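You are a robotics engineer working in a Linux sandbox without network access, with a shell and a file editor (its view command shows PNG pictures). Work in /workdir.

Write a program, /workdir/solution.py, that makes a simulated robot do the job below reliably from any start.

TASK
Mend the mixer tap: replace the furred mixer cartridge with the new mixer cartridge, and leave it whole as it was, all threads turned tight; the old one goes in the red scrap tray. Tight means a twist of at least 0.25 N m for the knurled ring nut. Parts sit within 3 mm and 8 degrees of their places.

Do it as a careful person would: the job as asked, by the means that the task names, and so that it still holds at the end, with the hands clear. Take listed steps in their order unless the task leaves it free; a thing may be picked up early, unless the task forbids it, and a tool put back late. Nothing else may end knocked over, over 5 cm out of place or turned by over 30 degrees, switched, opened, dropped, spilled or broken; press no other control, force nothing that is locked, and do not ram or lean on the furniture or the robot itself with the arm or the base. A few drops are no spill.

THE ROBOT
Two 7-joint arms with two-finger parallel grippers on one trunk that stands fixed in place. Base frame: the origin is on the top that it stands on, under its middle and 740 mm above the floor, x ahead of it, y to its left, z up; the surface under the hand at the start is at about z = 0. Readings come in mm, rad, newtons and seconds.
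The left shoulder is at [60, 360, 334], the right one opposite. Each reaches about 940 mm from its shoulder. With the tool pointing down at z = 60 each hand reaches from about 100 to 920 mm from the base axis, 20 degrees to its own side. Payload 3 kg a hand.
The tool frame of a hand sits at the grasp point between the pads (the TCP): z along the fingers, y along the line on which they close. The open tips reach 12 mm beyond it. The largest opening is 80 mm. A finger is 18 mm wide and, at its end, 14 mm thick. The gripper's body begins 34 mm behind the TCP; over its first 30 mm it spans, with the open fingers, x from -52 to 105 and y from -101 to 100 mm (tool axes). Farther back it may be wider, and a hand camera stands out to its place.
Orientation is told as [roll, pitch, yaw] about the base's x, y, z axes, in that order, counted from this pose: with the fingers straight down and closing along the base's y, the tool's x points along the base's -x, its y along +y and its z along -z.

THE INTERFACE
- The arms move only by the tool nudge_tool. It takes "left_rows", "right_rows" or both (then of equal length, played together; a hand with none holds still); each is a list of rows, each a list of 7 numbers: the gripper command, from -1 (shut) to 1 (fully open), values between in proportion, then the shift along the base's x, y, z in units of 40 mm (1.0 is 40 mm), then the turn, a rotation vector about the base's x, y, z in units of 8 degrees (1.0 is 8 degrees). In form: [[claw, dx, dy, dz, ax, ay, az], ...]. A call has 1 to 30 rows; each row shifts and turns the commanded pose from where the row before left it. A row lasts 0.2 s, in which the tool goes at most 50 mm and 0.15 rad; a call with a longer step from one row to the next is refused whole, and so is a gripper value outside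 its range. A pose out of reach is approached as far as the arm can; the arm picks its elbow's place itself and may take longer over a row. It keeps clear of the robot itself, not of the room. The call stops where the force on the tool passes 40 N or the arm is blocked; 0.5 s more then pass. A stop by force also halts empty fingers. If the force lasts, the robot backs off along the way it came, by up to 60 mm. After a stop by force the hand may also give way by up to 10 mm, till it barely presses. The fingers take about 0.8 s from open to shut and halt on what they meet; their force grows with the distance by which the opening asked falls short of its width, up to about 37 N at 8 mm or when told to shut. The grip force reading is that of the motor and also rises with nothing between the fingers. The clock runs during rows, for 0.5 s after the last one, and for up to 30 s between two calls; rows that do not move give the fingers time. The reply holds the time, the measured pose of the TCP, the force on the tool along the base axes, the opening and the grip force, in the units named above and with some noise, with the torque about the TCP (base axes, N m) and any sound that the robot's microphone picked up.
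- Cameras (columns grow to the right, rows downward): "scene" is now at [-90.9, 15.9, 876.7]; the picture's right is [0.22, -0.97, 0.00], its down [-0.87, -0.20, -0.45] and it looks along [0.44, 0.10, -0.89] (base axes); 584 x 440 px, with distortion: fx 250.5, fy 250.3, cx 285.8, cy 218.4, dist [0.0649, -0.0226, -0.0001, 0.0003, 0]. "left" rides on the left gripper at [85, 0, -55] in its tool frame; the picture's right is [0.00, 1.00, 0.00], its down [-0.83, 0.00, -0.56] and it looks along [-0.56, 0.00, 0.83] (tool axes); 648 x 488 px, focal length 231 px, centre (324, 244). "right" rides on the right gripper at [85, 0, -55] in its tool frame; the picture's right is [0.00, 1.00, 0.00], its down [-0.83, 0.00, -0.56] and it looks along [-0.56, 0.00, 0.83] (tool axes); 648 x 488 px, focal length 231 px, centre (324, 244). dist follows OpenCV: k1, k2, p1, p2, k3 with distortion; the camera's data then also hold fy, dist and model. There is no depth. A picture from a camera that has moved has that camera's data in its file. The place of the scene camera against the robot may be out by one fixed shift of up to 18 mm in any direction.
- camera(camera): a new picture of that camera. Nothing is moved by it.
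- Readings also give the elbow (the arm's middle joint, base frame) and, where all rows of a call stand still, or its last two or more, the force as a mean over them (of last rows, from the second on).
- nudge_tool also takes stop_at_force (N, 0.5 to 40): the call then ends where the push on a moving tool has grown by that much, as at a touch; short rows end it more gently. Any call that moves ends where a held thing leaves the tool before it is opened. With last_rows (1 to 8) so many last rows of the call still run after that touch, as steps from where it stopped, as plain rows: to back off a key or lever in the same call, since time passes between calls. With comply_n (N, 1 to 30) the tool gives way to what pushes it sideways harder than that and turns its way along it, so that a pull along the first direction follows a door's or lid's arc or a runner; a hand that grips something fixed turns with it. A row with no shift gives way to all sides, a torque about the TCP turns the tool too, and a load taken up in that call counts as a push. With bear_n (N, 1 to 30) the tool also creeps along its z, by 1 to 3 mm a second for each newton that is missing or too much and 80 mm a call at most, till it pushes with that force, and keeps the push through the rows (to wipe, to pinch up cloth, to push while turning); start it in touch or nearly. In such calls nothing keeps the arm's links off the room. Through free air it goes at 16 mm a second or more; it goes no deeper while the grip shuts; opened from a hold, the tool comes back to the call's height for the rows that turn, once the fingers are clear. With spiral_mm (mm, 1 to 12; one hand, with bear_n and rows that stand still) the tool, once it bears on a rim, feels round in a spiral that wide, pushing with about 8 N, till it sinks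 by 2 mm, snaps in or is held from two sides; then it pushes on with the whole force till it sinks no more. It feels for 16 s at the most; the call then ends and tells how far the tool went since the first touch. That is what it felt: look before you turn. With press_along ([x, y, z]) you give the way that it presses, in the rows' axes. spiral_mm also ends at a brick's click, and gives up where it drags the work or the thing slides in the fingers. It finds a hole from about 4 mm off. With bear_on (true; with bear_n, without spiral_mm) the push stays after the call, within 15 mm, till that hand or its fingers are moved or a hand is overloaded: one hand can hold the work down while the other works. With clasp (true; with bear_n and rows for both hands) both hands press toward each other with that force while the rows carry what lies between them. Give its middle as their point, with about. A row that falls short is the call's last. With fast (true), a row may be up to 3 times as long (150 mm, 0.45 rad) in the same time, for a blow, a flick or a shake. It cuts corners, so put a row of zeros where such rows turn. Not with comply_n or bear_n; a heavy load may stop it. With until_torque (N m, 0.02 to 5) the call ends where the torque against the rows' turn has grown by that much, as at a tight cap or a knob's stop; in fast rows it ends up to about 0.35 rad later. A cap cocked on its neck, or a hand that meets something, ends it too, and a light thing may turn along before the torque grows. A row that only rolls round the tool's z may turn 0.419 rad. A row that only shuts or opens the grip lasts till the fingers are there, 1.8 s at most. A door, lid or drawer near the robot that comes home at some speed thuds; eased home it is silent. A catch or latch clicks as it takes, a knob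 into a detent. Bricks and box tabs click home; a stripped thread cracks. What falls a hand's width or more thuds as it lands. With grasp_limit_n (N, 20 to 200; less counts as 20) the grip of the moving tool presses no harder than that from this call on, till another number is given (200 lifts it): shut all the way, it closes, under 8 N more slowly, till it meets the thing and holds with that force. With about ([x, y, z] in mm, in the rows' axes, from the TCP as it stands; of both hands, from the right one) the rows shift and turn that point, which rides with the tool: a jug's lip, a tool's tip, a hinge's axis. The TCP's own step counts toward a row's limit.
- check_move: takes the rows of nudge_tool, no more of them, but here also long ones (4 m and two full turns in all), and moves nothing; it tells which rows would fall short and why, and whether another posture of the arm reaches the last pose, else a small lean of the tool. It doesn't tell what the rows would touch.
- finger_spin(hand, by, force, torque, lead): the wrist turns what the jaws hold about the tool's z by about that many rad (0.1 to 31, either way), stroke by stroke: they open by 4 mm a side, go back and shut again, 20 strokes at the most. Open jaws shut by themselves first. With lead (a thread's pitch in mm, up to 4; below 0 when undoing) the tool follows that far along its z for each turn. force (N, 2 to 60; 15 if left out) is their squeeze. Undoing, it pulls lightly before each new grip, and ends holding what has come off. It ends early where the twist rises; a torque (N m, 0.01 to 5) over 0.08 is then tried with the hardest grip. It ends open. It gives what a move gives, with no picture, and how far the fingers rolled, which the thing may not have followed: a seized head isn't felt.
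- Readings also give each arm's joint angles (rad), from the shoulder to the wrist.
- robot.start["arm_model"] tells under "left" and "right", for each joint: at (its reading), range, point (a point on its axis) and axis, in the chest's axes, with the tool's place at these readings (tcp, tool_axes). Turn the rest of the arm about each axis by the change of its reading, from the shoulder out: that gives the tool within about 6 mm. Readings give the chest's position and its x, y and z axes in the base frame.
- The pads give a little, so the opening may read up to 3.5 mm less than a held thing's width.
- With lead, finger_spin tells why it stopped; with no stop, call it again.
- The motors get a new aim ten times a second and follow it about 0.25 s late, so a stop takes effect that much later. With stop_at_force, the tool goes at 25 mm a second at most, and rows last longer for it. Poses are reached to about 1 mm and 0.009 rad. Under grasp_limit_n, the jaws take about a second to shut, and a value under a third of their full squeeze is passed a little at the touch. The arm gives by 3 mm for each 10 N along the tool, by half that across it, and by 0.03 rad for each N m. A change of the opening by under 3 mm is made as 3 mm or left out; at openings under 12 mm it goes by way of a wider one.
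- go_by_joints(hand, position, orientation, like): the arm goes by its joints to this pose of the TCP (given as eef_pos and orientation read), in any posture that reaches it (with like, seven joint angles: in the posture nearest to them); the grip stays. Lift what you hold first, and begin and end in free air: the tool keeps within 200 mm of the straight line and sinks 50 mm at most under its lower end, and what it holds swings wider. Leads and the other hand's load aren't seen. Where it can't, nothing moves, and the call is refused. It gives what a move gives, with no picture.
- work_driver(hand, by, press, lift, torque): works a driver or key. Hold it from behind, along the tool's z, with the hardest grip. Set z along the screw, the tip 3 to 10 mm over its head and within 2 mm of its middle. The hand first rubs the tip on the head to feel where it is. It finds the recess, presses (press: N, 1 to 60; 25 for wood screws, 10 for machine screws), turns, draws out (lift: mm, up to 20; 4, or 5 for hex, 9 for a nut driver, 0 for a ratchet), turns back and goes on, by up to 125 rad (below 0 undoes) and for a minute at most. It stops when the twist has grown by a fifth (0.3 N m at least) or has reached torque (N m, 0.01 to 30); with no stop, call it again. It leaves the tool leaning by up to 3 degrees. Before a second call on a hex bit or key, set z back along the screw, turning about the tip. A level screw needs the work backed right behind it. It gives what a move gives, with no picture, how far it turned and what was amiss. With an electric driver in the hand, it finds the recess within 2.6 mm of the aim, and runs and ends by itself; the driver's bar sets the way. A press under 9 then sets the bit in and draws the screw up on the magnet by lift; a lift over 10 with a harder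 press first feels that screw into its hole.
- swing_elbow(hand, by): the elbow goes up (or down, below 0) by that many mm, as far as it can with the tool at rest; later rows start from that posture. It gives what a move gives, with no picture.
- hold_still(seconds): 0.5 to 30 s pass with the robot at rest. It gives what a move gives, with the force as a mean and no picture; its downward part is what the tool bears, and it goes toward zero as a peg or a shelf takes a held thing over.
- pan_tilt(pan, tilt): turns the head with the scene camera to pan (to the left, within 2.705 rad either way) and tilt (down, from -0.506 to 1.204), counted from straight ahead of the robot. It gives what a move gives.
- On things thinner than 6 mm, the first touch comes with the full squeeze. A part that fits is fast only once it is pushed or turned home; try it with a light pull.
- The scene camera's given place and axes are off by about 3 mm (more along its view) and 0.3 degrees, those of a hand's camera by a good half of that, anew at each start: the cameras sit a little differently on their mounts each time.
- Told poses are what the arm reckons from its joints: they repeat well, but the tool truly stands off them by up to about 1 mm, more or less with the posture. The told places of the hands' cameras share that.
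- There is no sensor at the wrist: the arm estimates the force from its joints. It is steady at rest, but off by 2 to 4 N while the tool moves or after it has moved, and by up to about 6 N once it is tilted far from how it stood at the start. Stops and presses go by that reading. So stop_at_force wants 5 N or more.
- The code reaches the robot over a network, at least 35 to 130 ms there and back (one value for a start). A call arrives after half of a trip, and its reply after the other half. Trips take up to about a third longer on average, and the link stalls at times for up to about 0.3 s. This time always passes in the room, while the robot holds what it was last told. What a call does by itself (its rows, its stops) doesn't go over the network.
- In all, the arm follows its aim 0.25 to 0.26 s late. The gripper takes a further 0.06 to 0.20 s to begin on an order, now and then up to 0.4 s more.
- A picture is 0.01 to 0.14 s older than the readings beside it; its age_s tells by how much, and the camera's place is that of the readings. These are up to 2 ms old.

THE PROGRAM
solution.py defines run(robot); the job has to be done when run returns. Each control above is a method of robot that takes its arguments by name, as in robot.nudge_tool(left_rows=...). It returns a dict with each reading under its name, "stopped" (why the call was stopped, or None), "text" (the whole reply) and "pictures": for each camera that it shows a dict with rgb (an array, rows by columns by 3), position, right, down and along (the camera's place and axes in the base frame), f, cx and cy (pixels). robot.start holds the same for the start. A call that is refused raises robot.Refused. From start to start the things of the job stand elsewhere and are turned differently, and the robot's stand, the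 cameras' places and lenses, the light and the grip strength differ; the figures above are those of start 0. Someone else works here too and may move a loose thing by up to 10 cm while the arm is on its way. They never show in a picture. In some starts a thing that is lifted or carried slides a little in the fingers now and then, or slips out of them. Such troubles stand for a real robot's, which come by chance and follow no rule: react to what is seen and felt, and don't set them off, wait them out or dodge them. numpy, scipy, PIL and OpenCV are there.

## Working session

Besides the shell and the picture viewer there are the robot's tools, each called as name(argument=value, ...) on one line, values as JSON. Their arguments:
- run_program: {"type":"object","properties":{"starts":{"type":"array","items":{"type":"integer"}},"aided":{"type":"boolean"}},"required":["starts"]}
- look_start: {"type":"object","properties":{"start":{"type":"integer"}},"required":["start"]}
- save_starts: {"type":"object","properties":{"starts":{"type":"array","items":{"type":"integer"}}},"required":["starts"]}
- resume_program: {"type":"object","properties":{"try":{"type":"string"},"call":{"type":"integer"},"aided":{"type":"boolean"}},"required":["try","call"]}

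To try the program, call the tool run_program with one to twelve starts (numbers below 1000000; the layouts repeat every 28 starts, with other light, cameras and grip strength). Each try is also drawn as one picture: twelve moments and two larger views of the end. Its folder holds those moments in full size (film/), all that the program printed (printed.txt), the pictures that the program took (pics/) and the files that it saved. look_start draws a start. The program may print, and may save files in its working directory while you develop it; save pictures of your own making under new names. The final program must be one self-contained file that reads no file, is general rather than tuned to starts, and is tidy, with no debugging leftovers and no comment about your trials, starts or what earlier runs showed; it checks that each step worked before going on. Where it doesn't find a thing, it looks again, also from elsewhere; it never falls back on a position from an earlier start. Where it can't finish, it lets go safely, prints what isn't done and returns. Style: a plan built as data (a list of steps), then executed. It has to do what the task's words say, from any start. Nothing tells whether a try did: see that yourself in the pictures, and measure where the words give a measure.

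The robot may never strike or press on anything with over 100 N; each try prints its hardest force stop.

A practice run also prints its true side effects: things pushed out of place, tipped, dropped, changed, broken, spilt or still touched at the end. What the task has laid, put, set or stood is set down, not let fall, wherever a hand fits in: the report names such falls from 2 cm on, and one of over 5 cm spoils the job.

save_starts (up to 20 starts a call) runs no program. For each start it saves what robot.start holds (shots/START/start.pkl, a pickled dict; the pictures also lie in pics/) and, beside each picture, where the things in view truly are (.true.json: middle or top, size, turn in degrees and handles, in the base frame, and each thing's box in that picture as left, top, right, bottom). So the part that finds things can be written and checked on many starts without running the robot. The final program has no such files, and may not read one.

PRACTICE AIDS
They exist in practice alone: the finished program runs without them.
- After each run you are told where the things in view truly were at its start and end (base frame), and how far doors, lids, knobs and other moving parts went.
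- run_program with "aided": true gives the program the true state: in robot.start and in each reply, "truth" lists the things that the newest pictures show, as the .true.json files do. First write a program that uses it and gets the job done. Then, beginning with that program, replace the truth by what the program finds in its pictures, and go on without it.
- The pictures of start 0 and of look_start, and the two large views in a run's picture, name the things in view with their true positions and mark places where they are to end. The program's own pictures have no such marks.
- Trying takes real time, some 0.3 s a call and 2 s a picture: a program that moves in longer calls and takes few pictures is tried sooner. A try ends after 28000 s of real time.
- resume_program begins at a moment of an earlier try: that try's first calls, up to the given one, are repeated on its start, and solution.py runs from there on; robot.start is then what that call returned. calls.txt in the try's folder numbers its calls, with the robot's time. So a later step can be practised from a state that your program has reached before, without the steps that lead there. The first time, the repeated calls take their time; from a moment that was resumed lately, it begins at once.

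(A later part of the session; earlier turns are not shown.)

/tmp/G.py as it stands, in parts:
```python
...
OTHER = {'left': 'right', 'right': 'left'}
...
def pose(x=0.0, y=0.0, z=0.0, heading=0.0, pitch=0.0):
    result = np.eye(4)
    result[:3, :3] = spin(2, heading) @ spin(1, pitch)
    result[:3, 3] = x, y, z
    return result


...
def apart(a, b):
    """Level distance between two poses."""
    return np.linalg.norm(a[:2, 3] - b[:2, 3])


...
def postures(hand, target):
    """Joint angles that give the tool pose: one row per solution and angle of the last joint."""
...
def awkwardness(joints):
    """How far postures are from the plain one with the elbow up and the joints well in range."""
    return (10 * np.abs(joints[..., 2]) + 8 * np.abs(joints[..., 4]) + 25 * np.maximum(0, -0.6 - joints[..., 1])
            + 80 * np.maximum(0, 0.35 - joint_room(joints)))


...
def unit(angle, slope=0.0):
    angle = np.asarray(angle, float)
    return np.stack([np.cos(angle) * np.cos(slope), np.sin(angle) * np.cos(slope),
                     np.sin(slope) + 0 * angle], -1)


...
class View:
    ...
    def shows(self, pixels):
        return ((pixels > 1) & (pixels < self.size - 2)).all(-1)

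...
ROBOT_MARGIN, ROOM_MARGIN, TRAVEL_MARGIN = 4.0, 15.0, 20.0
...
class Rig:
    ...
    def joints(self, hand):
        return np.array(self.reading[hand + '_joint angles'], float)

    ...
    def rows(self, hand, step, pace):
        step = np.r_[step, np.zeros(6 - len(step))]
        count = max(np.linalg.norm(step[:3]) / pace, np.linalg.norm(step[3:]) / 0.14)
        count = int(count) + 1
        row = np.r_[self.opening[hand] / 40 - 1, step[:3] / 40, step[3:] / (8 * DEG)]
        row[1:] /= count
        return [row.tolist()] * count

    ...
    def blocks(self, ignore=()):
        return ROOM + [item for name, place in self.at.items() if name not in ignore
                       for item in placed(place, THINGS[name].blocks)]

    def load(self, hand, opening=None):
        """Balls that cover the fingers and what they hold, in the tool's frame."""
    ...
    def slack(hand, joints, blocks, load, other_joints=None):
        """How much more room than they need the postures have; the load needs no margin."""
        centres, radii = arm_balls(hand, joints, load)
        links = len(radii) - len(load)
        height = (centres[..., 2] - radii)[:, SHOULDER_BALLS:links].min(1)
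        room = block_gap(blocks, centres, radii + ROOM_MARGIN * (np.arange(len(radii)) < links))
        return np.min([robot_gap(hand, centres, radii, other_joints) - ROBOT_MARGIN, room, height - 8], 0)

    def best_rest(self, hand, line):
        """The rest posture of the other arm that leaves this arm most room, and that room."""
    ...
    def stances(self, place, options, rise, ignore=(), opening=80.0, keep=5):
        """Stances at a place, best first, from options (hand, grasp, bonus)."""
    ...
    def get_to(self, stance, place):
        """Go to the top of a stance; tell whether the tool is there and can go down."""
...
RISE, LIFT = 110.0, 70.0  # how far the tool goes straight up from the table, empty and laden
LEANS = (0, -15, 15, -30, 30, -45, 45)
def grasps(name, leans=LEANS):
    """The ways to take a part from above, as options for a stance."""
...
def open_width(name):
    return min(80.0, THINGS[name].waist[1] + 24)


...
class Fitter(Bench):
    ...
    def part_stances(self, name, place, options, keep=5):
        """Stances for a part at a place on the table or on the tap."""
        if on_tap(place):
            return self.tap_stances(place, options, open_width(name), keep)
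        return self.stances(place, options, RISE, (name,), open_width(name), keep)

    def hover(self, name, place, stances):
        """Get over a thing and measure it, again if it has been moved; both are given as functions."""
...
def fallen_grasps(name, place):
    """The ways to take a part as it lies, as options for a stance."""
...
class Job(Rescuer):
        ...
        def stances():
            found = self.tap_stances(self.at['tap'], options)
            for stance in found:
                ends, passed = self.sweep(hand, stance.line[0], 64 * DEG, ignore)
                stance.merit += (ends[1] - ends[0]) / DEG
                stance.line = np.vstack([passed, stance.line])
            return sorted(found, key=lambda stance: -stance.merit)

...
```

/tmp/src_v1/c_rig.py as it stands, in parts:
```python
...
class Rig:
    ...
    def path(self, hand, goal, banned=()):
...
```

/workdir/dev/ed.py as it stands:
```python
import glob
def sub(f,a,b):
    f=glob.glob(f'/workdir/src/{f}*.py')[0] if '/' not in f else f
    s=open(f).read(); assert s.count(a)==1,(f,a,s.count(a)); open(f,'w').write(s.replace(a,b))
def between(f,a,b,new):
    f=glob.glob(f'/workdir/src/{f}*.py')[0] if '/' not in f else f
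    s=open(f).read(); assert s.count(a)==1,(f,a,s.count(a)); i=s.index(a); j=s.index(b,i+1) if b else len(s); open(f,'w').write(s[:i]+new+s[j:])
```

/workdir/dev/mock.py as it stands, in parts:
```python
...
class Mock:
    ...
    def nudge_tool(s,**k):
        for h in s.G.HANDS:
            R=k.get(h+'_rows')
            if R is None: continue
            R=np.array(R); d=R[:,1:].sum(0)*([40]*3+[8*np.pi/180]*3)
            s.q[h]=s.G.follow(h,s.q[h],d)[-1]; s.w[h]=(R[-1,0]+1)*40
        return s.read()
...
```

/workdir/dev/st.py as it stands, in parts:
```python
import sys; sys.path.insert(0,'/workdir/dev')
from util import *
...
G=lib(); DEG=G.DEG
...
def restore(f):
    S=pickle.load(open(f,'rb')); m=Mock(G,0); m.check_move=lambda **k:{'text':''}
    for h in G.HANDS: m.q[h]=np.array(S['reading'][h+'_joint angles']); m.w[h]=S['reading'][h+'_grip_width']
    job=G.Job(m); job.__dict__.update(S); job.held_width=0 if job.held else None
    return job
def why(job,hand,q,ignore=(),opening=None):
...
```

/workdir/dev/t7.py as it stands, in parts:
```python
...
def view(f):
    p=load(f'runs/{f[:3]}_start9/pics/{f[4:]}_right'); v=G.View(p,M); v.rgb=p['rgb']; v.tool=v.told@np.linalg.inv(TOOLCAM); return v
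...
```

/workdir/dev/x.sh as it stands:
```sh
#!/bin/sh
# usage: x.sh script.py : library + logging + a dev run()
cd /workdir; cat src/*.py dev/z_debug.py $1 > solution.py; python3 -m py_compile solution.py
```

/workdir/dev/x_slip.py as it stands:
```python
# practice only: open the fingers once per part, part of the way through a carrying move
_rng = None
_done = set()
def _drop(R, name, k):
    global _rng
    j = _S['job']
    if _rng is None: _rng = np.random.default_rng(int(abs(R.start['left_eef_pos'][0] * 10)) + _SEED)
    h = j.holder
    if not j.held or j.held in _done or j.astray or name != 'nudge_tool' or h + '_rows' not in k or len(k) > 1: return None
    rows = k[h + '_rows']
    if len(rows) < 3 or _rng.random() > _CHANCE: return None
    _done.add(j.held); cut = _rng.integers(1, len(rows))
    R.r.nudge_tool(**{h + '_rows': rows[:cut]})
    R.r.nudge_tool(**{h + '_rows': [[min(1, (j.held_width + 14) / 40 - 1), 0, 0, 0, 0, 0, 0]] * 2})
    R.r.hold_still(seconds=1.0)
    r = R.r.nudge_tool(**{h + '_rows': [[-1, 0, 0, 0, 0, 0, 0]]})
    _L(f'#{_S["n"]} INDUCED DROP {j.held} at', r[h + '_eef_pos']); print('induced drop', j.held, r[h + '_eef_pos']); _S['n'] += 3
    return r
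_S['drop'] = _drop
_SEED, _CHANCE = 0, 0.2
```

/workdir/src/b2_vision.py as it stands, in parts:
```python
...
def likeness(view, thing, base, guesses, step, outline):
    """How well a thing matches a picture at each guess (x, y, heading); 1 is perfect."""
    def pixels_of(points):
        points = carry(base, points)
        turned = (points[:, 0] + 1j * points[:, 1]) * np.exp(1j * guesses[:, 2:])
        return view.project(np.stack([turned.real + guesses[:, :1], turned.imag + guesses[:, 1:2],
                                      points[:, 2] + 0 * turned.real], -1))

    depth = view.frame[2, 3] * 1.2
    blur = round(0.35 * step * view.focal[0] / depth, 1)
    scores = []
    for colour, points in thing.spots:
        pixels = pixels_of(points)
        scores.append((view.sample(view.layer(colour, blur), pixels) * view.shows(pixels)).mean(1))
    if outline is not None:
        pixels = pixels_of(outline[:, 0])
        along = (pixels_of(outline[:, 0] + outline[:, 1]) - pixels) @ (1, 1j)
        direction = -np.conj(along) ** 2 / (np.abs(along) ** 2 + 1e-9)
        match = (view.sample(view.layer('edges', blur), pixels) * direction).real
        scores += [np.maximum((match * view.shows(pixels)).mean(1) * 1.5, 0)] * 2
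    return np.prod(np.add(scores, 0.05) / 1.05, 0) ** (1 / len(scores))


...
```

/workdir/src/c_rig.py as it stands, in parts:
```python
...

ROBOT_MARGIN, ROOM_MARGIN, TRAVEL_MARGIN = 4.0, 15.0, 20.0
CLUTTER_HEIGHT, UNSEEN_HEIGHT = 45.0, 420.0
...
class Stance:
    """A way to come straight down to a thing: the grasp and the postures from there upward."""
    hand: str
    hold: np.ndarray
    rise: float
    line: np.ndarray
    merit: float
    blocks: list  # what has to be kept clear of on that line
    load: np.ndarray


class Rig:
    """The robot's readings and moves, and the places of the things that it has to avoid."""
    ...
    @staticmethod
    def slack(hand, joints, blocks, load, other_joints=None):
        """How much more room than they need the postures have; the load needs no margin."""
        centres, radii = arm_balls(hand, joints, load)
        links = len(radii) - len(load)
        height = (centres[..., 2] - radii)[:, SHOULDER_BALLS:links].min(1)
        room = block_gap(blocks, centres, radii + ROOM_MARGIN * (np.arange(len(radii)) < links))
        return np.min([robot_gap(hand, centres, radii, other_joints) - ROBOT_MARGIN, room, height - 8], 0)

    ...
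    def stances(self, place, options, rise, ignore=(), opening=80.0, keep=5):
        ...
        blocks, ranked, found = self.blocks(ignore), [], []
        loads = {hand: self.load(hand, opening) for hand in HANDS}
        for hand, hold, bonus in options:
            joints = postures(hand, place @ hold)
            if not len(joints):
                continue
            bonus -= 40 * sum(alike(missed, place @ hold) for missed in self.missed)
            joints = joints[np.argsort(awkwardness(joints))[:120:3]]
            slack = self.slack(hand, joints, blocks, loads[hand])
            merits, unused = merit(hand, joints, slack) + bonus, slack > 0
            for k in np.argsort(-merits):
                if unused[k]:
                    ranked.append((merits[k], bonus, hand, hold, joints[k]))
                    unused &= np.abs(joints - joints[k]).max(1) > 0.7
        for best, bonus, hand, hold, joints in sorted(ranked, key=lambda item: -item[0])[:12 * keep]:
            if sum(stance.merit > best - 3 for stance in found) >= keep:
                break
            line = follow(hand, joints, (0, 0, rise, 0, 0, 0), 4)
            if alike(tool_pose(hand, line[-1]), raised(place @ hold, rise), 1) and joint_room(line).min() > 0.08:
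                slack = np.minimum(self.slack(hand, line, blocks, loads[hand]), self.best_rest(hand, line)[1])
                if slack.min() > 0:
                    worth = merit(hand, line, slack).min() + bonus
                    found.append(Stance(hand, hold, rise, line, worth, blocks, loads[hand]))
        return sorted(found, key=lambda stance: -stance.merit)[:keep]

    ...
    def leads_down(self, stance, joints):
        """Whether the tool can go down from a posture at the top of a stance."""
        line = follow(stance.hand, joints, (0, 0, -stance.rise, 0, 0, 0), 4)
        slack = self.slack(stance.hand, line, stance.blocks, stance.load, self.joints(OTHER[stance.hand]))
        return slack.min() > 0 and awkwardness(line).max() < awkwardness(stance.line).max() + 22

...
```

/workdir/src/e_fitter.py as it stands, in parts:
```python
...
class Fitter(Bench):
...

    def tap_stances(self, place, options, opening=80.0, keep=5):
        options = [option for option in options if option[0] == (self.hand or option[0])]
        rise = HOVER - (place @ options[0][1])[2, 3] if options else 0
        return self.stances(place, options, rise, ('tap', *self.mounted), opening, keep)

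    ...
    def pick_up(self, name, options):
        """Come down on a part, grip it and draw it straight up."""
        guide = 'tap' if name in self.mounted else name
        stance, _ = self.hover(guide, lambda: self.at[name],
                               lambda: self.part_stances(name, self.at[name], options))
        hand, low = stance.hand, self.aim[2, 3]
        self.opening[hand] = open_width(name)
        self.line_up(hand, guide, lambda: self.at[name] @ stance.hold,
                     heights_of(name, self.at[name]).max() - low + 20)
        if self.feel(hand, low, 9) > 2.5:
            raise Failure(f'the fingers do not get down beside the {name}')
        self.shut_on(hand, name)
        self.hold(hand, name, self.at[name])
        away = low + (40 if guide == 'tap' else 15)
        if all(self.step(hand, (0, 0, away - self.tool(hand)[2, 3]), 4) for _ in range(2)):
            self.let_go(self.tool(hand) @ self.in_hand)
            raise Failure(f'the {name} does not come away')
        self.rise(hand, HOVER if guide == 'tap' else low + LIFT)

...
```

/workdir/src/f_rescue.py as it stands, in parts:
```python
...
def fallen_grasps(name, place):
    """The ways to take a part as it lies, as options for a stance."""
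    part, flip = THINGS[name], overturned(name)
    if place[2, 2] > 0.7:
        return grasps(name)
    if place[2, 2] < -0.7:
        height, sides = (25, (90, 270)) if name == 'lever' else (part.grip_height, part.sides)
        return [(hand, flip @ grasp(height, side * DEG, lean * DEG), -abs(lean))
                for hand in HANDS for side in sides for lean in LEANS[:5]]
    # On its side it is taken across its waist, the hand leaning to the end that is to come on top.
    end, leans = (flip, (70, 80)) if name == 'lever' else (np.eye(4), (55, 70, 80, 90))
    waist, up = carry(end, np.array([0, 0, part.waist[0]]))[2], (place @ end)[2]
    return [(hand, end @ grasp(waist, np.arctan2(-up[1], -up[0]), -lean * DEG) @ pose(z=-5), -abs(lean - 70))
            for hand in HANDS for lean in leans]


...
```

```bash
cd /workdir; for r in 1 15 23 9 13; do echo "== $r"; grep "INDUCED\|examine\|FAILED\|>> hand_over\|>> recover" runs/034_start$r/log.txt | cut -c1-150 | head -16; done
```

```text
== 1
#44 INDUCED DROP lever at [260.8, 130.3, 73.5]
FAILED Failure('the lever has left the fingers') ['lay_aside:1813', 'park:1482', 'set_down:1426', 'move:865', 'push_on:856', 'step:849', 'call:816']
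>> recover lever
    examine near [258.9 130.4 0.0 h0.0 t0.0] -> [248.9 135.3 -0.2 h71.4 t0.2] up1.00 score 1.80 25.7s
#68 INDUCED DROP ring at [156.5, 123.6, 195.9]
FAILED Failure('the ring has left the fingers') ['lay_aside:1813', 'park:1474', 'get_to:1071', 'reach:1058', 'push_on:856', 'step:849', 'call:816']
>> recover ring
    examine near [156.7 123.5 70.0 h0.0 t0.0] -> [157.1 124.1 13.7 h43.8 t1.3] up1.00 score 2.14 19.2s
FAILED Failure('no arm can get there') ['recover:1747', 'pick_up:1403', 'hover:1353', 'approach:1083']
>> recover ring
    examine near [157.1 124.1 70.0 h0.0 t0.0] -> [157.1 124.5 13.8 h44.3 t0.9] up1.00 score 2.16 18.6s
FAILED Failure('no arm can get there') ['recover:1747', 'pick_up:1403', 'hover:1353', 'approach:1083']
>> recover ring
    examine near [157.1 124.5 70.0 h0.0 t0.0] -> [157.1 124.5 13.5 h46.6 t1.2] up1.00 score 2.16 20.6s
FAILED Failure('no arm can get there') ['recover:1747', 'pick_up:1403', 'hover:1353', 'approach:1083']
>> recover ring
== 15
#59 INDUCED DROP ring at [176.0, 198.2, 157.7]
FAILED Failure('the ring has left the fingers') ['lay_aside:1811', 'pick_up:1414', '<genexpr>:1414', 'step:849', 'call:816']
>> recover ring
    examine near [176.0 198.2 70.0 h0.0 t0.0] -> [175.9 198.1 126.8 h-168.8 t1.0] up1.00 score 1.48 23.7s
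#107 INDUCED DROP shroud at [176.1, 198.3, 179.6]
FAILED Failure('the shroud has left the fingers') ['lay_aside:1811', 'pick_up:1417', 'rise:1374', 'move:865', 'push_on:856', 'step:849', 'call:816']
>> recover shroud
    examine near [176.1 198.3 70.0 h0.0 t0.0] -> [176.2 198.5 93.8 h-167.3 t0.3] up1.00 score 1.56 13.3s
#215 INDUCED DROP nut at [175.5, 197.8, 182.6]
FAILED Failure('the nut has left the fingers') ['lay_aside:1811', 'unscrew:1882', 'rise:1374', 'move:865', 'push_on:856', 'step:849', 'call:816']
>> recover nut
    examine near [174.7 198.2 70.0 h0.0 t0.0] -> [177.2 197.0 110.7 h-169.4 t11.3] up0.98 score 1.70 24.5s
#299 INDUCED DROP new cartridge at [193.2, 247.4, 195.0]
FAILED Failure('the new cartridge has left the fingers') ['install:1831', 'put_on:1537', 'hover:1353', 'approach:1081', 'get_to:1071', 'reach:1058', '
>> recover new cartridge
    examine near [192.7 247.6 70.0 h0.0 t0.0] -> [191.2 244.6 13.9 h8.5 t0.1] up1.00 score 1.77 34.0s
== 23
#44 INDUCED DROP lever at [461.5, -108.9, 59.1]
FAILED Failure('the lever has left the fingers') ['lay_aside:1813', 'park:1482', 'set_down:1426', 'move:865', 'push_on:856', 'step:849', 'call:816']
>> recover lever
    examine near [461.1 -110.6 0.0 h0.0 t0.0] -> [468.1 -113.0 0.2 h-147.3 t0.8] up1.00 score 1.67 23.7s
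#89 INDUCED DROP ring at [279.6, 290.4, 56.1]
FAILED Failure('the ring has left the fingers') ['lay_aside:1813', 'park:1482', 'set_down:1426', 'move:865', 'push_on:856', 'step:849', 'call:816']
>> recover ring
    examine near [279.6 290.0 0.0 h0.0 t0.0] -> [279.5 289.5 0.1 h-0.7 t0.7] up1.00 score 2.19 16.4s
#116 INDUCED DROP shroud at [213.7, 145.0, 138.5]
FAILED Failure('the shroud has left the fingers') ['lay_aside:1811', 'pick_up:1414', '<genexpr>:1414', 'step:849', 'call:816']
>> recover shroud
    examine near [214.0 145.2 70.0 h0.0 t0.0] -> [214.3 144.2 94.4 h169.9 t0.6] up1.00 score 1.61 18.4s
== 9
#82 INDUCED DROP shroud at [227.3, 63.8, 158.1]
FAILED Failure('the shroud has left the fingers') ['lay_aside:1811', 'pick_up:1414', '<genexpr>:1414', 'step:849', 'call:816']
>> recover shroud
    examine near [227.2 63.9 70.0 h0.0 t0.0] -> [227.8 63.7 94.1 h161.6 t0.7] up1.00 score 1.62 15.1s
#286 INDUCED DROP nut at [528.5, -339.9, 125.5]
FAILED Failure('the nut has left the fingers') ['install:1831', 'put_on:1537', 'hover:1353', 'approach:1081', 'get_to:1071', 'reach:1058', 'push_on:85
>> recover nut
    examine near [528.4 -339.8 0.0 h0.0 t0.0] -> [528.2 -339.9 0.0 h-0.4 t0.7] up1.00 score 1.99 13.7s
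== 13
#39 INDUCED DROP lever at [409.2, -153.9, 214.7]
FAILED Failure('the lever has left the fingers') ['lay_aside:1813', 'park:1474', 'get_to:1071', 'reach:1058', 'push_on:856', 'step:849', 'call:816']
>> recover lever
    examine near [409.0 -153.7 0.0 h0.0 t0.0] -> [405.7 -156.4 0.1 h78.2 t0.1] up1.00 score 1.64 28.2s
#181 INDUCED DROP nut at [230.5, 93.5, 159.0]
FAILED Failure('the nut has left the fingers') ['lay_aside:1811', 'unscrew:1881', 'step:849', 'call:816']
>> recover nut
    examine near [230.5 93.4 70.0 h0.0 t0.0] -> [231.4 94.1 102.9 h-169.3 t1.4] up1.00 score 1.49 19.9s
#533 INDUCED DROP ring at [461.0, -249.9, 16.8]
```

```bash
cd /workdir; cat > /tmp/t.py <<'EOF'
import sys; sys.path.insert(0,'dev')
from st import *
for run,name in (('034_start15','new cartridge'),('034_start1','ring')):
    import glob
    f=sorted(glob.glob(f'runs/{run}/state*.pkl'),key=lambda f:int(f.split('state')[1][:-4]))[-1]
    job=restore(f); job.missed=[]; P=job.at[name]; print(run,P[:3,3],job.mounted,(np.linalg.inv(job.at['tap'])@P)[:3,3])
    for leans in (G.LEANS,(55,65,75,-55,-65,-75)):
        opts=G.grasps(name,leans); out=[]
        for hand,hold,b in opts:
            J=G.postures(hand,P@hold)
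            if not len(J): continue
            J=J[np.argsort(G.awkwardness(J))[:120:3]]
            s=job.slack(hand,J,job.blocks((name,)),job.load(hand,G.open_width(name))); out.append((s.max(),hand,hold,J[s.argmax()]))
        for s,hand,hold,q in sorted(out,key=lambda o:-o[0])[:5]:
            print(f'{s:.0f}',hand,(P@hold)[:3,2],hold[2,3],why(job,hand,q,(name,),G.open_width(name)))
        print(len(job.part_stances(name,P,opts)))
EOF
OMP_NUM_THREADS=1 python3 /tmp/t.py
```

```text
034_start15 [191.21 244.88  13.72] [] [-23.09 -42.82  13.72]
-6 left [ 0.  0. -1.] 67.0 arm-90/0 tap4/48 ownfoot9/48 ownshoulder12/0
-6 right [ 0.  0. -1.] 67.0 tap4/48 foot9/48 arm25/0 post42/36
-9 right [ 0.03 -0.26 -0.97] 68.5 arm-16/0 foot-5/36 tap7/47 post24/25
-9 right [ 0.03 -0.26 -0.97] 68.5 arm-16/0 foot-5/32 tap7/49 post24/32
-10 right [ 0.09 -0.24 -0.97] 53.5 arm-18/0 foot-6/44 tap-3/48 post17/30
0
-11 left [-0.77 -0.28 -0.58] 57.5 arm-72/0 tap-11/47 ownfoot13/50 leaflet23/30
-11 right [-0.77 -0.28 -0.58] 57.5 tap-11/49 foot13/48 leaflet23/30 arm67/0
-11 left [-0.77 -0.28 -0.58] 57.5 arm-73/0 tap-11/49 ownfoot13/48 leaflet23/30
-11 right [-0.77 -0.28 -0.58] 57.5 tap-11/47 foot13/50 leaflet23/30 arm67/0
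-19 left [-0.81 -0.07 -0.58] 72.5 arm-62/0 tap-19/47 ownfoot20/49 leaflet27/30
0
034_start1 [157.19 124.25  13.71] ['old cartridge', 'nut', 'shroud'] [-53.6   19.21  13.71]
-9 right [-0.39  0.3  -0.87] 16.0 tap4/47 shroud6/44 nut10/44 old cartridge15/44
-9 left [-0.39  0.3  -0.87] 16.0 arm-75/0 tap4/47 shroud6/44 nut10/44
-13 right [-0.27  0.42 -0.86] 16.0 scrap tray2/46 tap4/47 shroud6/44 nut10/44
-13 left [-0.27  0.42 -0.86] 16.0 arm-98/0 scrap tray2/46 tap4/47 shroud6/44
-14 right [ 0.32  0.64 -0.69] 17.5 tap-14/49 trunk-3/31 shroud1/46 nut6/46
0
-7 left [-0.21  0.88 -0.42] 19.5 arm-82/0 tap5/49 trunk6/36 lever6/48
-7 right [-0.21  0.88 -0.42] 19.5 tap5/49 trunk6/32 lever6/48 scrap tray9/43
-13 left [ 0.09  0.82 -0.56] 18.5 arm-69/0 tap-6/49 shroud2/46 trunk6/24
-13 right [-0.19  0.8  -0.57] 18.5 shroud2/46 trunk4/32 tap5/49 lever7/48
-13 left [-0.19  0.8  -0.57] 18.5 arm-84/0 shroud2/46 trunk4/36 tap5/49
0
```

```bash
cd /workdir; cat > /tmp/e1.py <<'EOF'
import sys; sys.path.insert(0,'/workdir/dev')
from ed import *
sub('b2','''(match * view.shows(pixels)).mean(1) * 1.5, 0)] * 2''','''(match * view.shows(pixels)).sum(1) * 1.5 / (len(outline) or 1), 0)] * 2''')
sub('c_','''ROBOT_MARGIN, ROOM_MARGIN, TRAVEL_MARGIN = 4.0, 15.0, 20.0''','''ROBOT_MARGIN, ROOM_MARGIN, NARROW_MARGIN, TRAVEL_MARGIN = 4.0, 15.0, 1.0, 20.0''')
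sub('c_','''    load: np.ndarray

''','''    load: np.ndarray
    margin: float

''')
sub('c_','''    def slack(hand, joints, blocks, load, other_joints=None):''','''    def slack(hand, joints, blocks, load, other_joints=None, margin=ROOM_MARGIN):''')
sub('c_','''radii + ROOM_MARGIN * (np.arange''','''radii + margin * (np.arange''')
sub('c_','''opening=80.0, keep=5):
        """Stances at''','''opening=80.0, keep=5, margin=ROOM_MARGIN):
        """Stances at''')
sub('c_','''            slack = self.slack(hand, joints, blocks, loads[hand])
''','''            slack = self.slack(hand, joints, blocks, loads[hand], None, margin)
''')
sub('c_','''                slack = np.minimum(self.slack(hand, line, blocks, loads[hand]), self.best_rest(hand, line)[1])
''','''                slack = np.minimum(self.slack(hand, line, blocks, loads[hand], None, margin),
                                   self.best_rest(hand, line)[1])
''')
sub('c_','''worth, blocks, loads[hand]))''','''worth, blocks, loads[hand], margin))''')
sub('c_','''stance.blocks, stance.load, self.joints(OTHER[stance.hand]))''','''stance.blocks, stance.load, self.joints(OTHER[stance.hand]),
                           stance.margin)''')
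sub('e_','''        stance, _ = self.hover(guide, lambda: self.at[name],
                               lambda: self.part_stances(name, self.at[name], options))
''','''        stance, _ = self.hover(guide, lambda: self.at[name], lambda: (
            self.part_stances(name, self.at[name], options)
            or self.stances(self.at[name], options, RISE, (name,), open_width(name), margin=NARROW_MARGIN)))
''')
sub('f_','''        return grasps(name)
    if place''','''        return grasps(name, (*LEANS, 60, -60))
    if place''')
sub('f_','''for lean in LEANS[:5]]
''','''for lean in LEANS]
''')
sub('/workdir/dev/x_slip.py','''    R.r.nudge_tool(**{h + '_rows': rows[:cut]})
''','''    r = R.r.nudge_tool(**{h + '_rows': rows[:cut]}); extra = 0; tilt = None
    if r[h + '_eef_pos'][2] > 150 and apart(pose(*r[h + '_eef_pos']), j.at['tap']) > 110:
        n = int(_rng.integers(3, 9)); a = unit(_rng.uniform(0, 7)); tilt = np.array([[-1, 0, 0, 0, *a]] * n)
        if 'short' in R.r.check_move(**{h + '_rows': tilt.tolist()})['text']: tilt = None
        else: R.r.nudge_tool(**{h + '_rows': tilt.tolist()})
''')
sub('/workdir/dev/x_slip.py','''    r = R.r.nudge_tool(**{h + '_rows': [[-1, 0, 0, 0, 0, 0, 0]]})
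''','''    if tilt is not None: R.r.nudge_tool(**{h + '_rows': (tilt * (1, 1, 1, 1, -1, -1, -1)).tolist()})
    r = R.r.nudge_tool(**{h + '_rows': [[-1, 0, 0, 0, 0, 0, 0]]})
''')
sub('/workdir/dev/x_slip.py','''    if len(rows) < 3 or _rng.random() > _CHANCE: return None''','''    if len(rows) < 3 or np.linalg.norm(np.array(rows)[:, 1:3].sum(0)) < 2 or _rng.random() > _CHANCE: return None''')
sub('/workdir/dev/x_slip.py','0, 0.2','1, 0.5')
EOF
python3 /tmp/e1.py; cat > /tmp/t.py <<'EOF'
import sys; sys.path.insert(0,'dev')
from st import *
for run,name in (('034_start15','new cartridge'),('034_start1','ring')):
    import glob
    f=sorted(glob.glob(f'runs/{run}/state*.pkl'),key=lambda f:int(f.split('state')[1][:-4]))[-1]
    job=restore(f); job.missed=[]; P=job.at[name]
    S=job.stances(P,G.fallen_grasps(name,P),G.RISE,(name,),G.open_width(name),margin=G.NARROW_MARGIN)
    print([(s.hand,round(s.merit)) for s in S], job.get_to(S[0],P))
EOF
OMP_NUM_THREADS=1 python3 /tmp/t.py; dev/x.sh dev/x_slip.py
```

```text
[('right', -25), ('right', -36), ('right', -38), ('right', -41), ('right', -49)] True
[('right', -62), ('right', -67), ('right', -68), ('right', -68), ('right', -68)] True
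```

run_program(starts=[0,3,16,11,4,18,22,17], aided=true)

```text
start 0: the program ran to its end; ended at 1708 s after 881 calls; force stops 0; side effects: mixer new was dropped, not set down; mixer lever was dropped, not set down; mixer worn was dropped, not set down; picture: runs/035_start0/film.png
truly, at the start (base frame, mm): mixer tap middle [133.0, 153.0, 53.0], turned -75.0 degrees; tap lever middle [133.0, 153.0, 150.0], turned -75.0 degrees; chrome shroud middle [160.0, 160.0, 109.0], turned -75.0 degrees; red scrap tray top [223.0, -54.0, 4.0], turned -92.0 degrees; leaflet middle [451.0, 178.0, 133.0], turned -85.0 degrees; red scrap tray middle [223.0, -54.0, 15.0], turned -92.0 degrees; grey spares tray middle [211.0, 414.0, 6.0], turned -89.0 degrees
truly, at the end (base frame, mm): mixer tap middle [134.0, 153.0, 53.0], turned -75.0 degrees; new mixer cartridge middle [159.0, 160.0, 114.0], turned -75.0 degrees; stop ring middle [160.0, 161.0, 132.0], turned -73.0 degrees; tap lever middle [133.0, 153.0, 150.0], turned -75.0 degrees; knurled ring nut middle [160.0, 160.0, 108.0], turned -17.0 degrees; chrome shroud middle [160.0, 160.0, 109.0], turned -75.0 degrees; furred mixer cartridge middle [226.0, -65.0, 44.0], turned 87.0 degrees; red scrap tray top [224.0, -66.0, 4.0], turned -93.0 degrees
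induced drop lever [219.1, 85.0, 215.3]
Trying to take the lever off: the lever has left the fingers.
induced drop old cartridge [193.2, 35.4, 194.6]
Trying to put the furred cartridge in the scrap tray: the old cartridge has left the fingers.
Trying to put the furred cartridge in the scrap tray: no arm can get there.
Trying to put the furred cartridge in the scrap tray: no arm can get there.
induced drop new cartridge [207.8, 392.8, 214.7]
Trying to put the new cartridge in: the new cartridge has left the fingers.
The tap is mended.

start 3: the program ran to its end; ended at 490 s after 148 calls; force stops 0; side effects: none; picture: runs/035_start3/film.png
truly, at the start (base frame, mm): mixer tap middle [83.0, 189.0, 53.0], turned -81.0 degrees; new mixer cartridge middle [251.0, 359.0, 44.0], turned -97.0 degrees; tap lever middle [83.0, 189.0, 150.0], turned -81.0 degrees; chrome shroud middle [110.0, 193.0, 109.0], turned -81.0 degrees; red scrap tray top [219.0, -38.0, 4.0], turned -102.0 degrees; leaflet middle [483.0, 152.0, 133.0], turned -77.0 degrees; grey spares tray middle [253.0, 359.0, 6.0], turned -97.0 degrees
truly, at the end (base frame, mm): mixer tap middle [83.0, 189.0, 53.0], turned -81.0 degrees; new mixer cartridge middle [251.0, 359.0, 44.0], turned -97.0 degrees; stop ring middle [110.0, 193.0, 132.0], turned -81.0 degrees; tap lever middle [247.0, 209.0, 14.0], turned -91.0 degrees; chrome shroud middle [110.0, 193.0, 109.0], turned -81.0 degrees; furred mixer cartridge middle [109.0, 193.0, 115.0], turned -81.0 degrees; red scrap tray top [219.0, -38.0, 4.0], turned -102.0 degrees
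induced drop lever [122.2, 190.9, 215.0]
Trying to take the lever off: the lever has left the fingers.
Trying to take the lever off: no arm can get there.
Trying to take the lever off: no arm can get there.
Trying to take the lever off: no arm can get there.
Trying to take the lever off: no arm can get there.
Trying to take the lever off: no arm can get there.
Trying to take the lever off: no arm can get there.
Trying to take the lever off: no arm can get there.
Not done: take the lever off; take the stop ring off; take the shroud off; unscrew the ring nut; put the furred cartridge in the scrap tray; find the lug of the new cartridge; put the new cartridge in; put the ring nut on; tighten the ring nut; put the shroud on; put the stop ring on; put the lever on; take the hands away

start 16: the program ran to its end; ended at 679 s after 248 calls; force stops 0; side effects: none; picture: runs/035_start16/film.png
truly, at the start (base frame, mm): mixer tap middle [96.0, 194.0, 53.0], turned -64.0 degrees; new mixer cartridge middle [210.0, 421.0, 44.0], turned -89.0 degrees; tap lever middle [95.0, 194.0, 150.0], turned -64.0 degrees; chrome shroud middle [120.0, 206.0, 109.0], turned -64.0 degrees; red scrap tray top [223.0, -31.0, 4.0], turned -82.0 degrees; leaflet middle [460.0, 209.0, 133.0], turned -89.0 degrees; grey spares tray middle [212.0, 421.0, 6.0], turned -89.0 degrees
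truly, at the end (base frame, mm): mixer tap middle [96.0, 194.0, 53.0], turned -64.0 degrees; new mixer cartridge middle [210.0, 421.0, 44.0], turned -89.0 degrees; stop ring middle [188.0, 175.0, 19.0], turned -101.0 degrees; tap lever middle [305.0, 217.0, 18.0], turned 60.0 degrees; chrome shroud middle [120.0, 206.0, 109.0], turned -64.0 degrees; furred mixer cartridge middle [119.0, 205.0, 115.0], turned -64.0 degrees; red scrap tray top [225.0, -36.0, 4.0], turned -83.0 degrees
induced drop lever [153.0, 191.1, 214.9]
Trying to take the lever off: the lever has left the fingers.
induced drop ring [187.7, 174.3, 214.0]
Trying to take the stop ring off: the ring has left the fingers.
Trying to take the stop ring off: there is no room on the table for the ring.
Trying to take the stop ring off: there is no room on the table for the ring.
Trying to take the stop ring off: there is no room on the table for the ring.
Trying to take the stop ring off: there is no room on the table for the ring.
Trying to take the stop ring off: there is no room on the table for the ring.
Trying to take the stop ring off: there is no room on the table for the ring.
Trying to take the stop ring off: there is no room on the table for the ring.
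While letting go: there is no room on the table for the ring.
Not done: take the stop ring off; take the shroud off; unscrew the ring nut; put the furred cartridge in the scrap tray; find the lug of the new cartridge; put the new cartridge in; put the ring nut on; tighten the ring nut; put the shroud on; put the stop ring on; put the lever on; take the hands away

start 11: the program ran to its end; ended at 228 s after 107 calls; force stops 0; side effects: none; picture: runs/035_start11/film.png
truly, at the start (base frame, mm): mixer tap middle [188.0, -117.0, 53.0], turned 26.0 degrees; new mixer cartridge middle [-111.0, -175.0, 44.0], turned 45.0 degrees; tap lever middle [189.0, -118.0, 150.0], turned 26.0 degrees; chrome shroud middle [176.0, -93.0, 109.0], turned 26.0 degrees; red scrap tray top [233.0, 126.0, 4.0], turned 57.0 degrees
truly, at the end (base frame, mm): mixer tap middle [188.0, -117.0, 53.0], turned 26.0 degrees; new mixer cartridge middle [-111.0, -175.0, 44.0], turned 45.0 degrees; stop ring middle [223.0, -66.0, 19.0], turned 44.0 degrees; tap lever middle [362.0, -47.0, 18.0], turned 120.0 degrees; chrome shroud middle [176.0, -93.0, 109.0], turned 26.0 degrees; furred mixer cartridge middle [177.0, -94.0, 115.0], turned 26.0 degrees; red scrap tray top [233.0, 126.0, 4.0], turned 57.0 degrees
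induced drop ring [224.8, -67.7, 192.9]
Trying to take the stop ring off: the ring has left the fingers.
Trying to take the stop ring off: there is no room on the table for the ring.
Trying to take the stop ring off: there is no room on the table for the ring.
Trying to take the stop ring off: there is no room on the table for the ring.
Trying to take the stop ring off: there is no room on the table for the ring.
Trying to take the stop ring off: there is no room on the table for the ring.
Trying to take the stop ring off: there is no room on the table for the ring.
Trying to take the stop ring off: there is no room on the table for the ring.
While letting go: there is no room on the table for the ring.
Not done: take the stop ring off; take the shroud off; unscrew the ring nut; put the furred cartridge in the scrap tray; find the lug of the new cartridge; put the new cartridge in; put the ring nut on; tighten the ring nut; put the shroud on; put the stop ring on; put the lever on; take the hands away

start 4: the program ran to its end; ended at 696 s after 328 calls; force stops 0; side effects: none; picture: runs/035_start4/film.png
truly, at the start (base frame, mm): mixer tap middle [136.0, -93.0, 53.0], turned 42.0 degrees; new mixer cartridge middle [-119.0, -174.0, 44.0], turned 48.0 degrees; tap lever middle [136.0, -93.0, 150.0], turned 42.0 degrees; chrome shroud middle [117.0, -73.0, 109.0], turned 42.0 degrees; red scrap tray top [232.0, 88.0, 4.0], turned 20.0 degrees
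truly, at the end (base frame, mm): mixer tap middle [135.0, -93.0, 53.0], turned 42.0 degrees; new mixer cartridge middle [-119.0, -174.0, 44.0], turned 48.0 degrees; stop ring middle [400.0, 129.0, 5.0], turned -60.0 degrees; tap lever middle [400.0, -18.0, 18.0], turned 0.0 degrees; knurled ring nut middle [117.0, -73.0, 108.0], turned 42.0 degrees; chrome shroud middle [191.0, -67.0, 30.0], turned 139.0 degrees; furred mixer cartridge middle [118.0, -74.0, 115.0], turned 42.0 degrees; red scrap tray top [232.0, 88.0, 4.0], turned 20.0 degrees
induced drop lever [204.2, -56.8, 214.3]
Trying to take the lever off: the lever has left the fingers.
induced drop shroud [243.5, -83.7, 186.0]
Trying to take the shroud off: the shroud has left the fingers.
Trying to take the shroud off: the shroud is not to be seen.
Trying to take the shroud off: the shroud is not to be seen.
Trying to take the shroud off: the shroud is not to be seen.
Trying to take the shroud off: the shroud is not to be seen.
Trying to take the shroud off: the shroud is not to be seen.
Trying to take the shroud off: the shroud is not to be seen.
Trying to take the shroud off: the shroud is not to be seen.
Not done: take the shroud off; unscrew the ring nut; put the furred cartridge in the scrap tray; find the lug of the new cartridge; put the new cartridge in; put the ring nut on; tighten the ring nut; put the shroud on; put the stop ring on; put the lever on; take the hands away

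start 18: the program ran to its end; ended at 908 s after 596 calls; force stops 0; side effects: none; picture: runs/035_start18/film.png
truly, at the start (base frame, mm): mixer tap middle [92.0, -144.0, 53.0], turned 52.0 degrees; new mixer cartridge middle [-117.0, -177.0, 44.0], turned 33.0 degrees; tap lever middle [93.0, -145.0, 150.0], turned 52.0 degrees; chrome shroud middle [71.0, -127.0, 109.0], turned 52.0 degrees; red scrap tray top [230.0, 84.0, 4.0], turned 21.0 degrees
truly, at the end (base frame, mm): mixer tap middle [91.0, -141.0, 53.0], turned 50.0 degrees; tap lever middle [91.0, -142.0, 150.0], turned 48.0 degrees; chrome shroud middle [70.0, -123.0, 109.0], turned 49.0 degrees; furred mixer cartridge middle [228.0, 85.0, 44.0], turned -159.0 degrees; red scrap tray top [230.0, 84.0, 4.0], turned 21.0 degrees
The tap is mended.

start 22: the program ran to its end; ended at 2418 s after 1071 calls; force stops 0; side effects: none; picture: runs/035_start22/film.png
truly, at the start (base frame, mm): mixer tap middle [532.0, 45.0, 53.0], turned 72.0 degrees; new mixer cartridge middle [408.0, -174.0, 44.0], turned 81.0 degrees; tap lever middle [533.0, 45.0, 150.0], turned 72.0 degrees; chrome shroud middle [506.0, 54.0, 109.0], turned 72.0 degrees; red scrap tray top [440.0, 272.0, 4.0], turned 76.0 degrees; red scrap tray middle [440.0, 272.0, 15.0], turned 76.0 degrees; grey spares tray middle [406.0, -174.0, 6.0], turned 81.0 degrees; leaflet middle [193.0, 10.0, 133.0], turned 82.0 degrees
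truly, at the end (base frame, mm): mixer tap middle [532.0, 45.0, 53.0], turned 72.0 degrees; new mixer cartridge middle [408.0, -174.0, 44.0], turned 81.0 degrees; stop ring middle [562.0, -124.0, 5.0], turned 70.0 degrees; tap lever middle [644.0, 205.0, 18.0], turned 120.0 degrees; knurled ring nut middle [506.0, 54.0, 108.0], turned 72.0 degrees; chrome shroud middle [1624.0, -1942.0, -712.0], turned -100.0 degrees; furred mixer cartridge middle [508.0, 53.0, 115.0], turned 72.0 degrees; red scrap tray top [440.0, 272.0, 4.0], turned 76.0 degrees
induced drop ring [514.6, 26.8, 215.2]
Trying to take the stop ring off: the ring has left the fingers.
induced drop shroud [598.2, -45.0, 171.1]
Trying to take the shroud off: the shroud has left the fingers.
Trying to take the shroud off: no arm can get there.
Trying to take the shroud off: no arm can get there.
Trying to take the shroud off: the shroud is not to be found.
Trying to take the shroud off: no arm can get there.
Trying to take the shroud off: no arm can get there.
Trying to take the shroud off: the shroud is not to be found.
Trying to take the shroud off: the shroud is not to be seen.
Not done: take the shroud off; unscrew the ring nut; put the furred cartridge in the scrap tray; find the lug of the new cartridge; put the new cartridge in; put the ring nut on; tighten the ring nut; put the shroud on; put the stop ring on; put the lever on; take the hands away

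start 17: the program ran to its end; ended at 753 s after 296 calls; force stops 0; side effects: none; picture: runs/035_start17/film.png
truly, at the start (base frame, mm): mixer tap middle [418.0, -81.0, 53.0], turned 86.0 degrees; new mixer cartridge middle [406.0, -246.0, 44.0], turned 104.0 degrees; tap lever middle [418.0, -81.0, 150.0], turned 86.0 degrees; chrome shroud middle [390.0, -79.0, 109.0], turned 86.0 degrees; red scrap tray top [429.0, 203.0, 4.0], turned 90.0 degrees; grey spares tray middle [404.0, -246.0, 6.0], turned 104.0 degrees; red scrap tray middle [429.0, 203.0, 15.0], turned 90.0 degrees
truly, at the end (base frame, mm): mixer tap middle [418.0, -81.0, 53.0], turned 86.0 degrees; new mixer cartridge middle [406.0, -245.0, 44.0], turned 104.0 degrees; stop ring middle [367.0, -295.0, 15.0], turned -107.0 degrees; tap lever middle [561.0, -1.0, 18.0], turned 39.0 degrees; chrome shroud middle [390.0, -79.0, 109.0], turned 86.0 degrees; furred mixer cartridge middle [392.0, -79.0, 115.0], turned 86.0 degrees; red scrap tray top [429.0, 203.0, 4.0], turned 90.0 degrees; grey spares tray middle [404.0, -246.0, 6.0], turned 104.0 degrees; leaflet middle [181.0, -70.0, 133.0], turned 93.0 degrees
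induced drop lever [541.1, 17.3, 115.6]
Trying to take the lever off: the lever has left the fingers.
induced drop ring [450.4, -104.1, 176.5]
Trying to take the stop ring off: the ring has left the fingers.
Trying to take the stop ring off: the fingers do not get down beside the ring.
Trying to take the stop ring off: the fingers do not get down beside the ring.
Trying to take the stop ring off: the fingers do not get down beside the ring.
Trying to take the stop ring off: the fingers do not get down beside the ring.
Trying to take the stop ring off: the fingers do not get down beside the ring.
Trying to take the stop ring off: the fingers do not get down beside the ring.
Trying to take the stop ring off: the fingers do not get down beside the ring.
Not done: take the stop ring off; take the shroud off; unscrew the ring nut; put the furred cartridge in the scrap tray; find the lug of the new cartridge; put the new cartridge in; put the ring nut on; tighten the ring nut; put the shroud on; put the stop ring on; put the lever on; take the hands away
```

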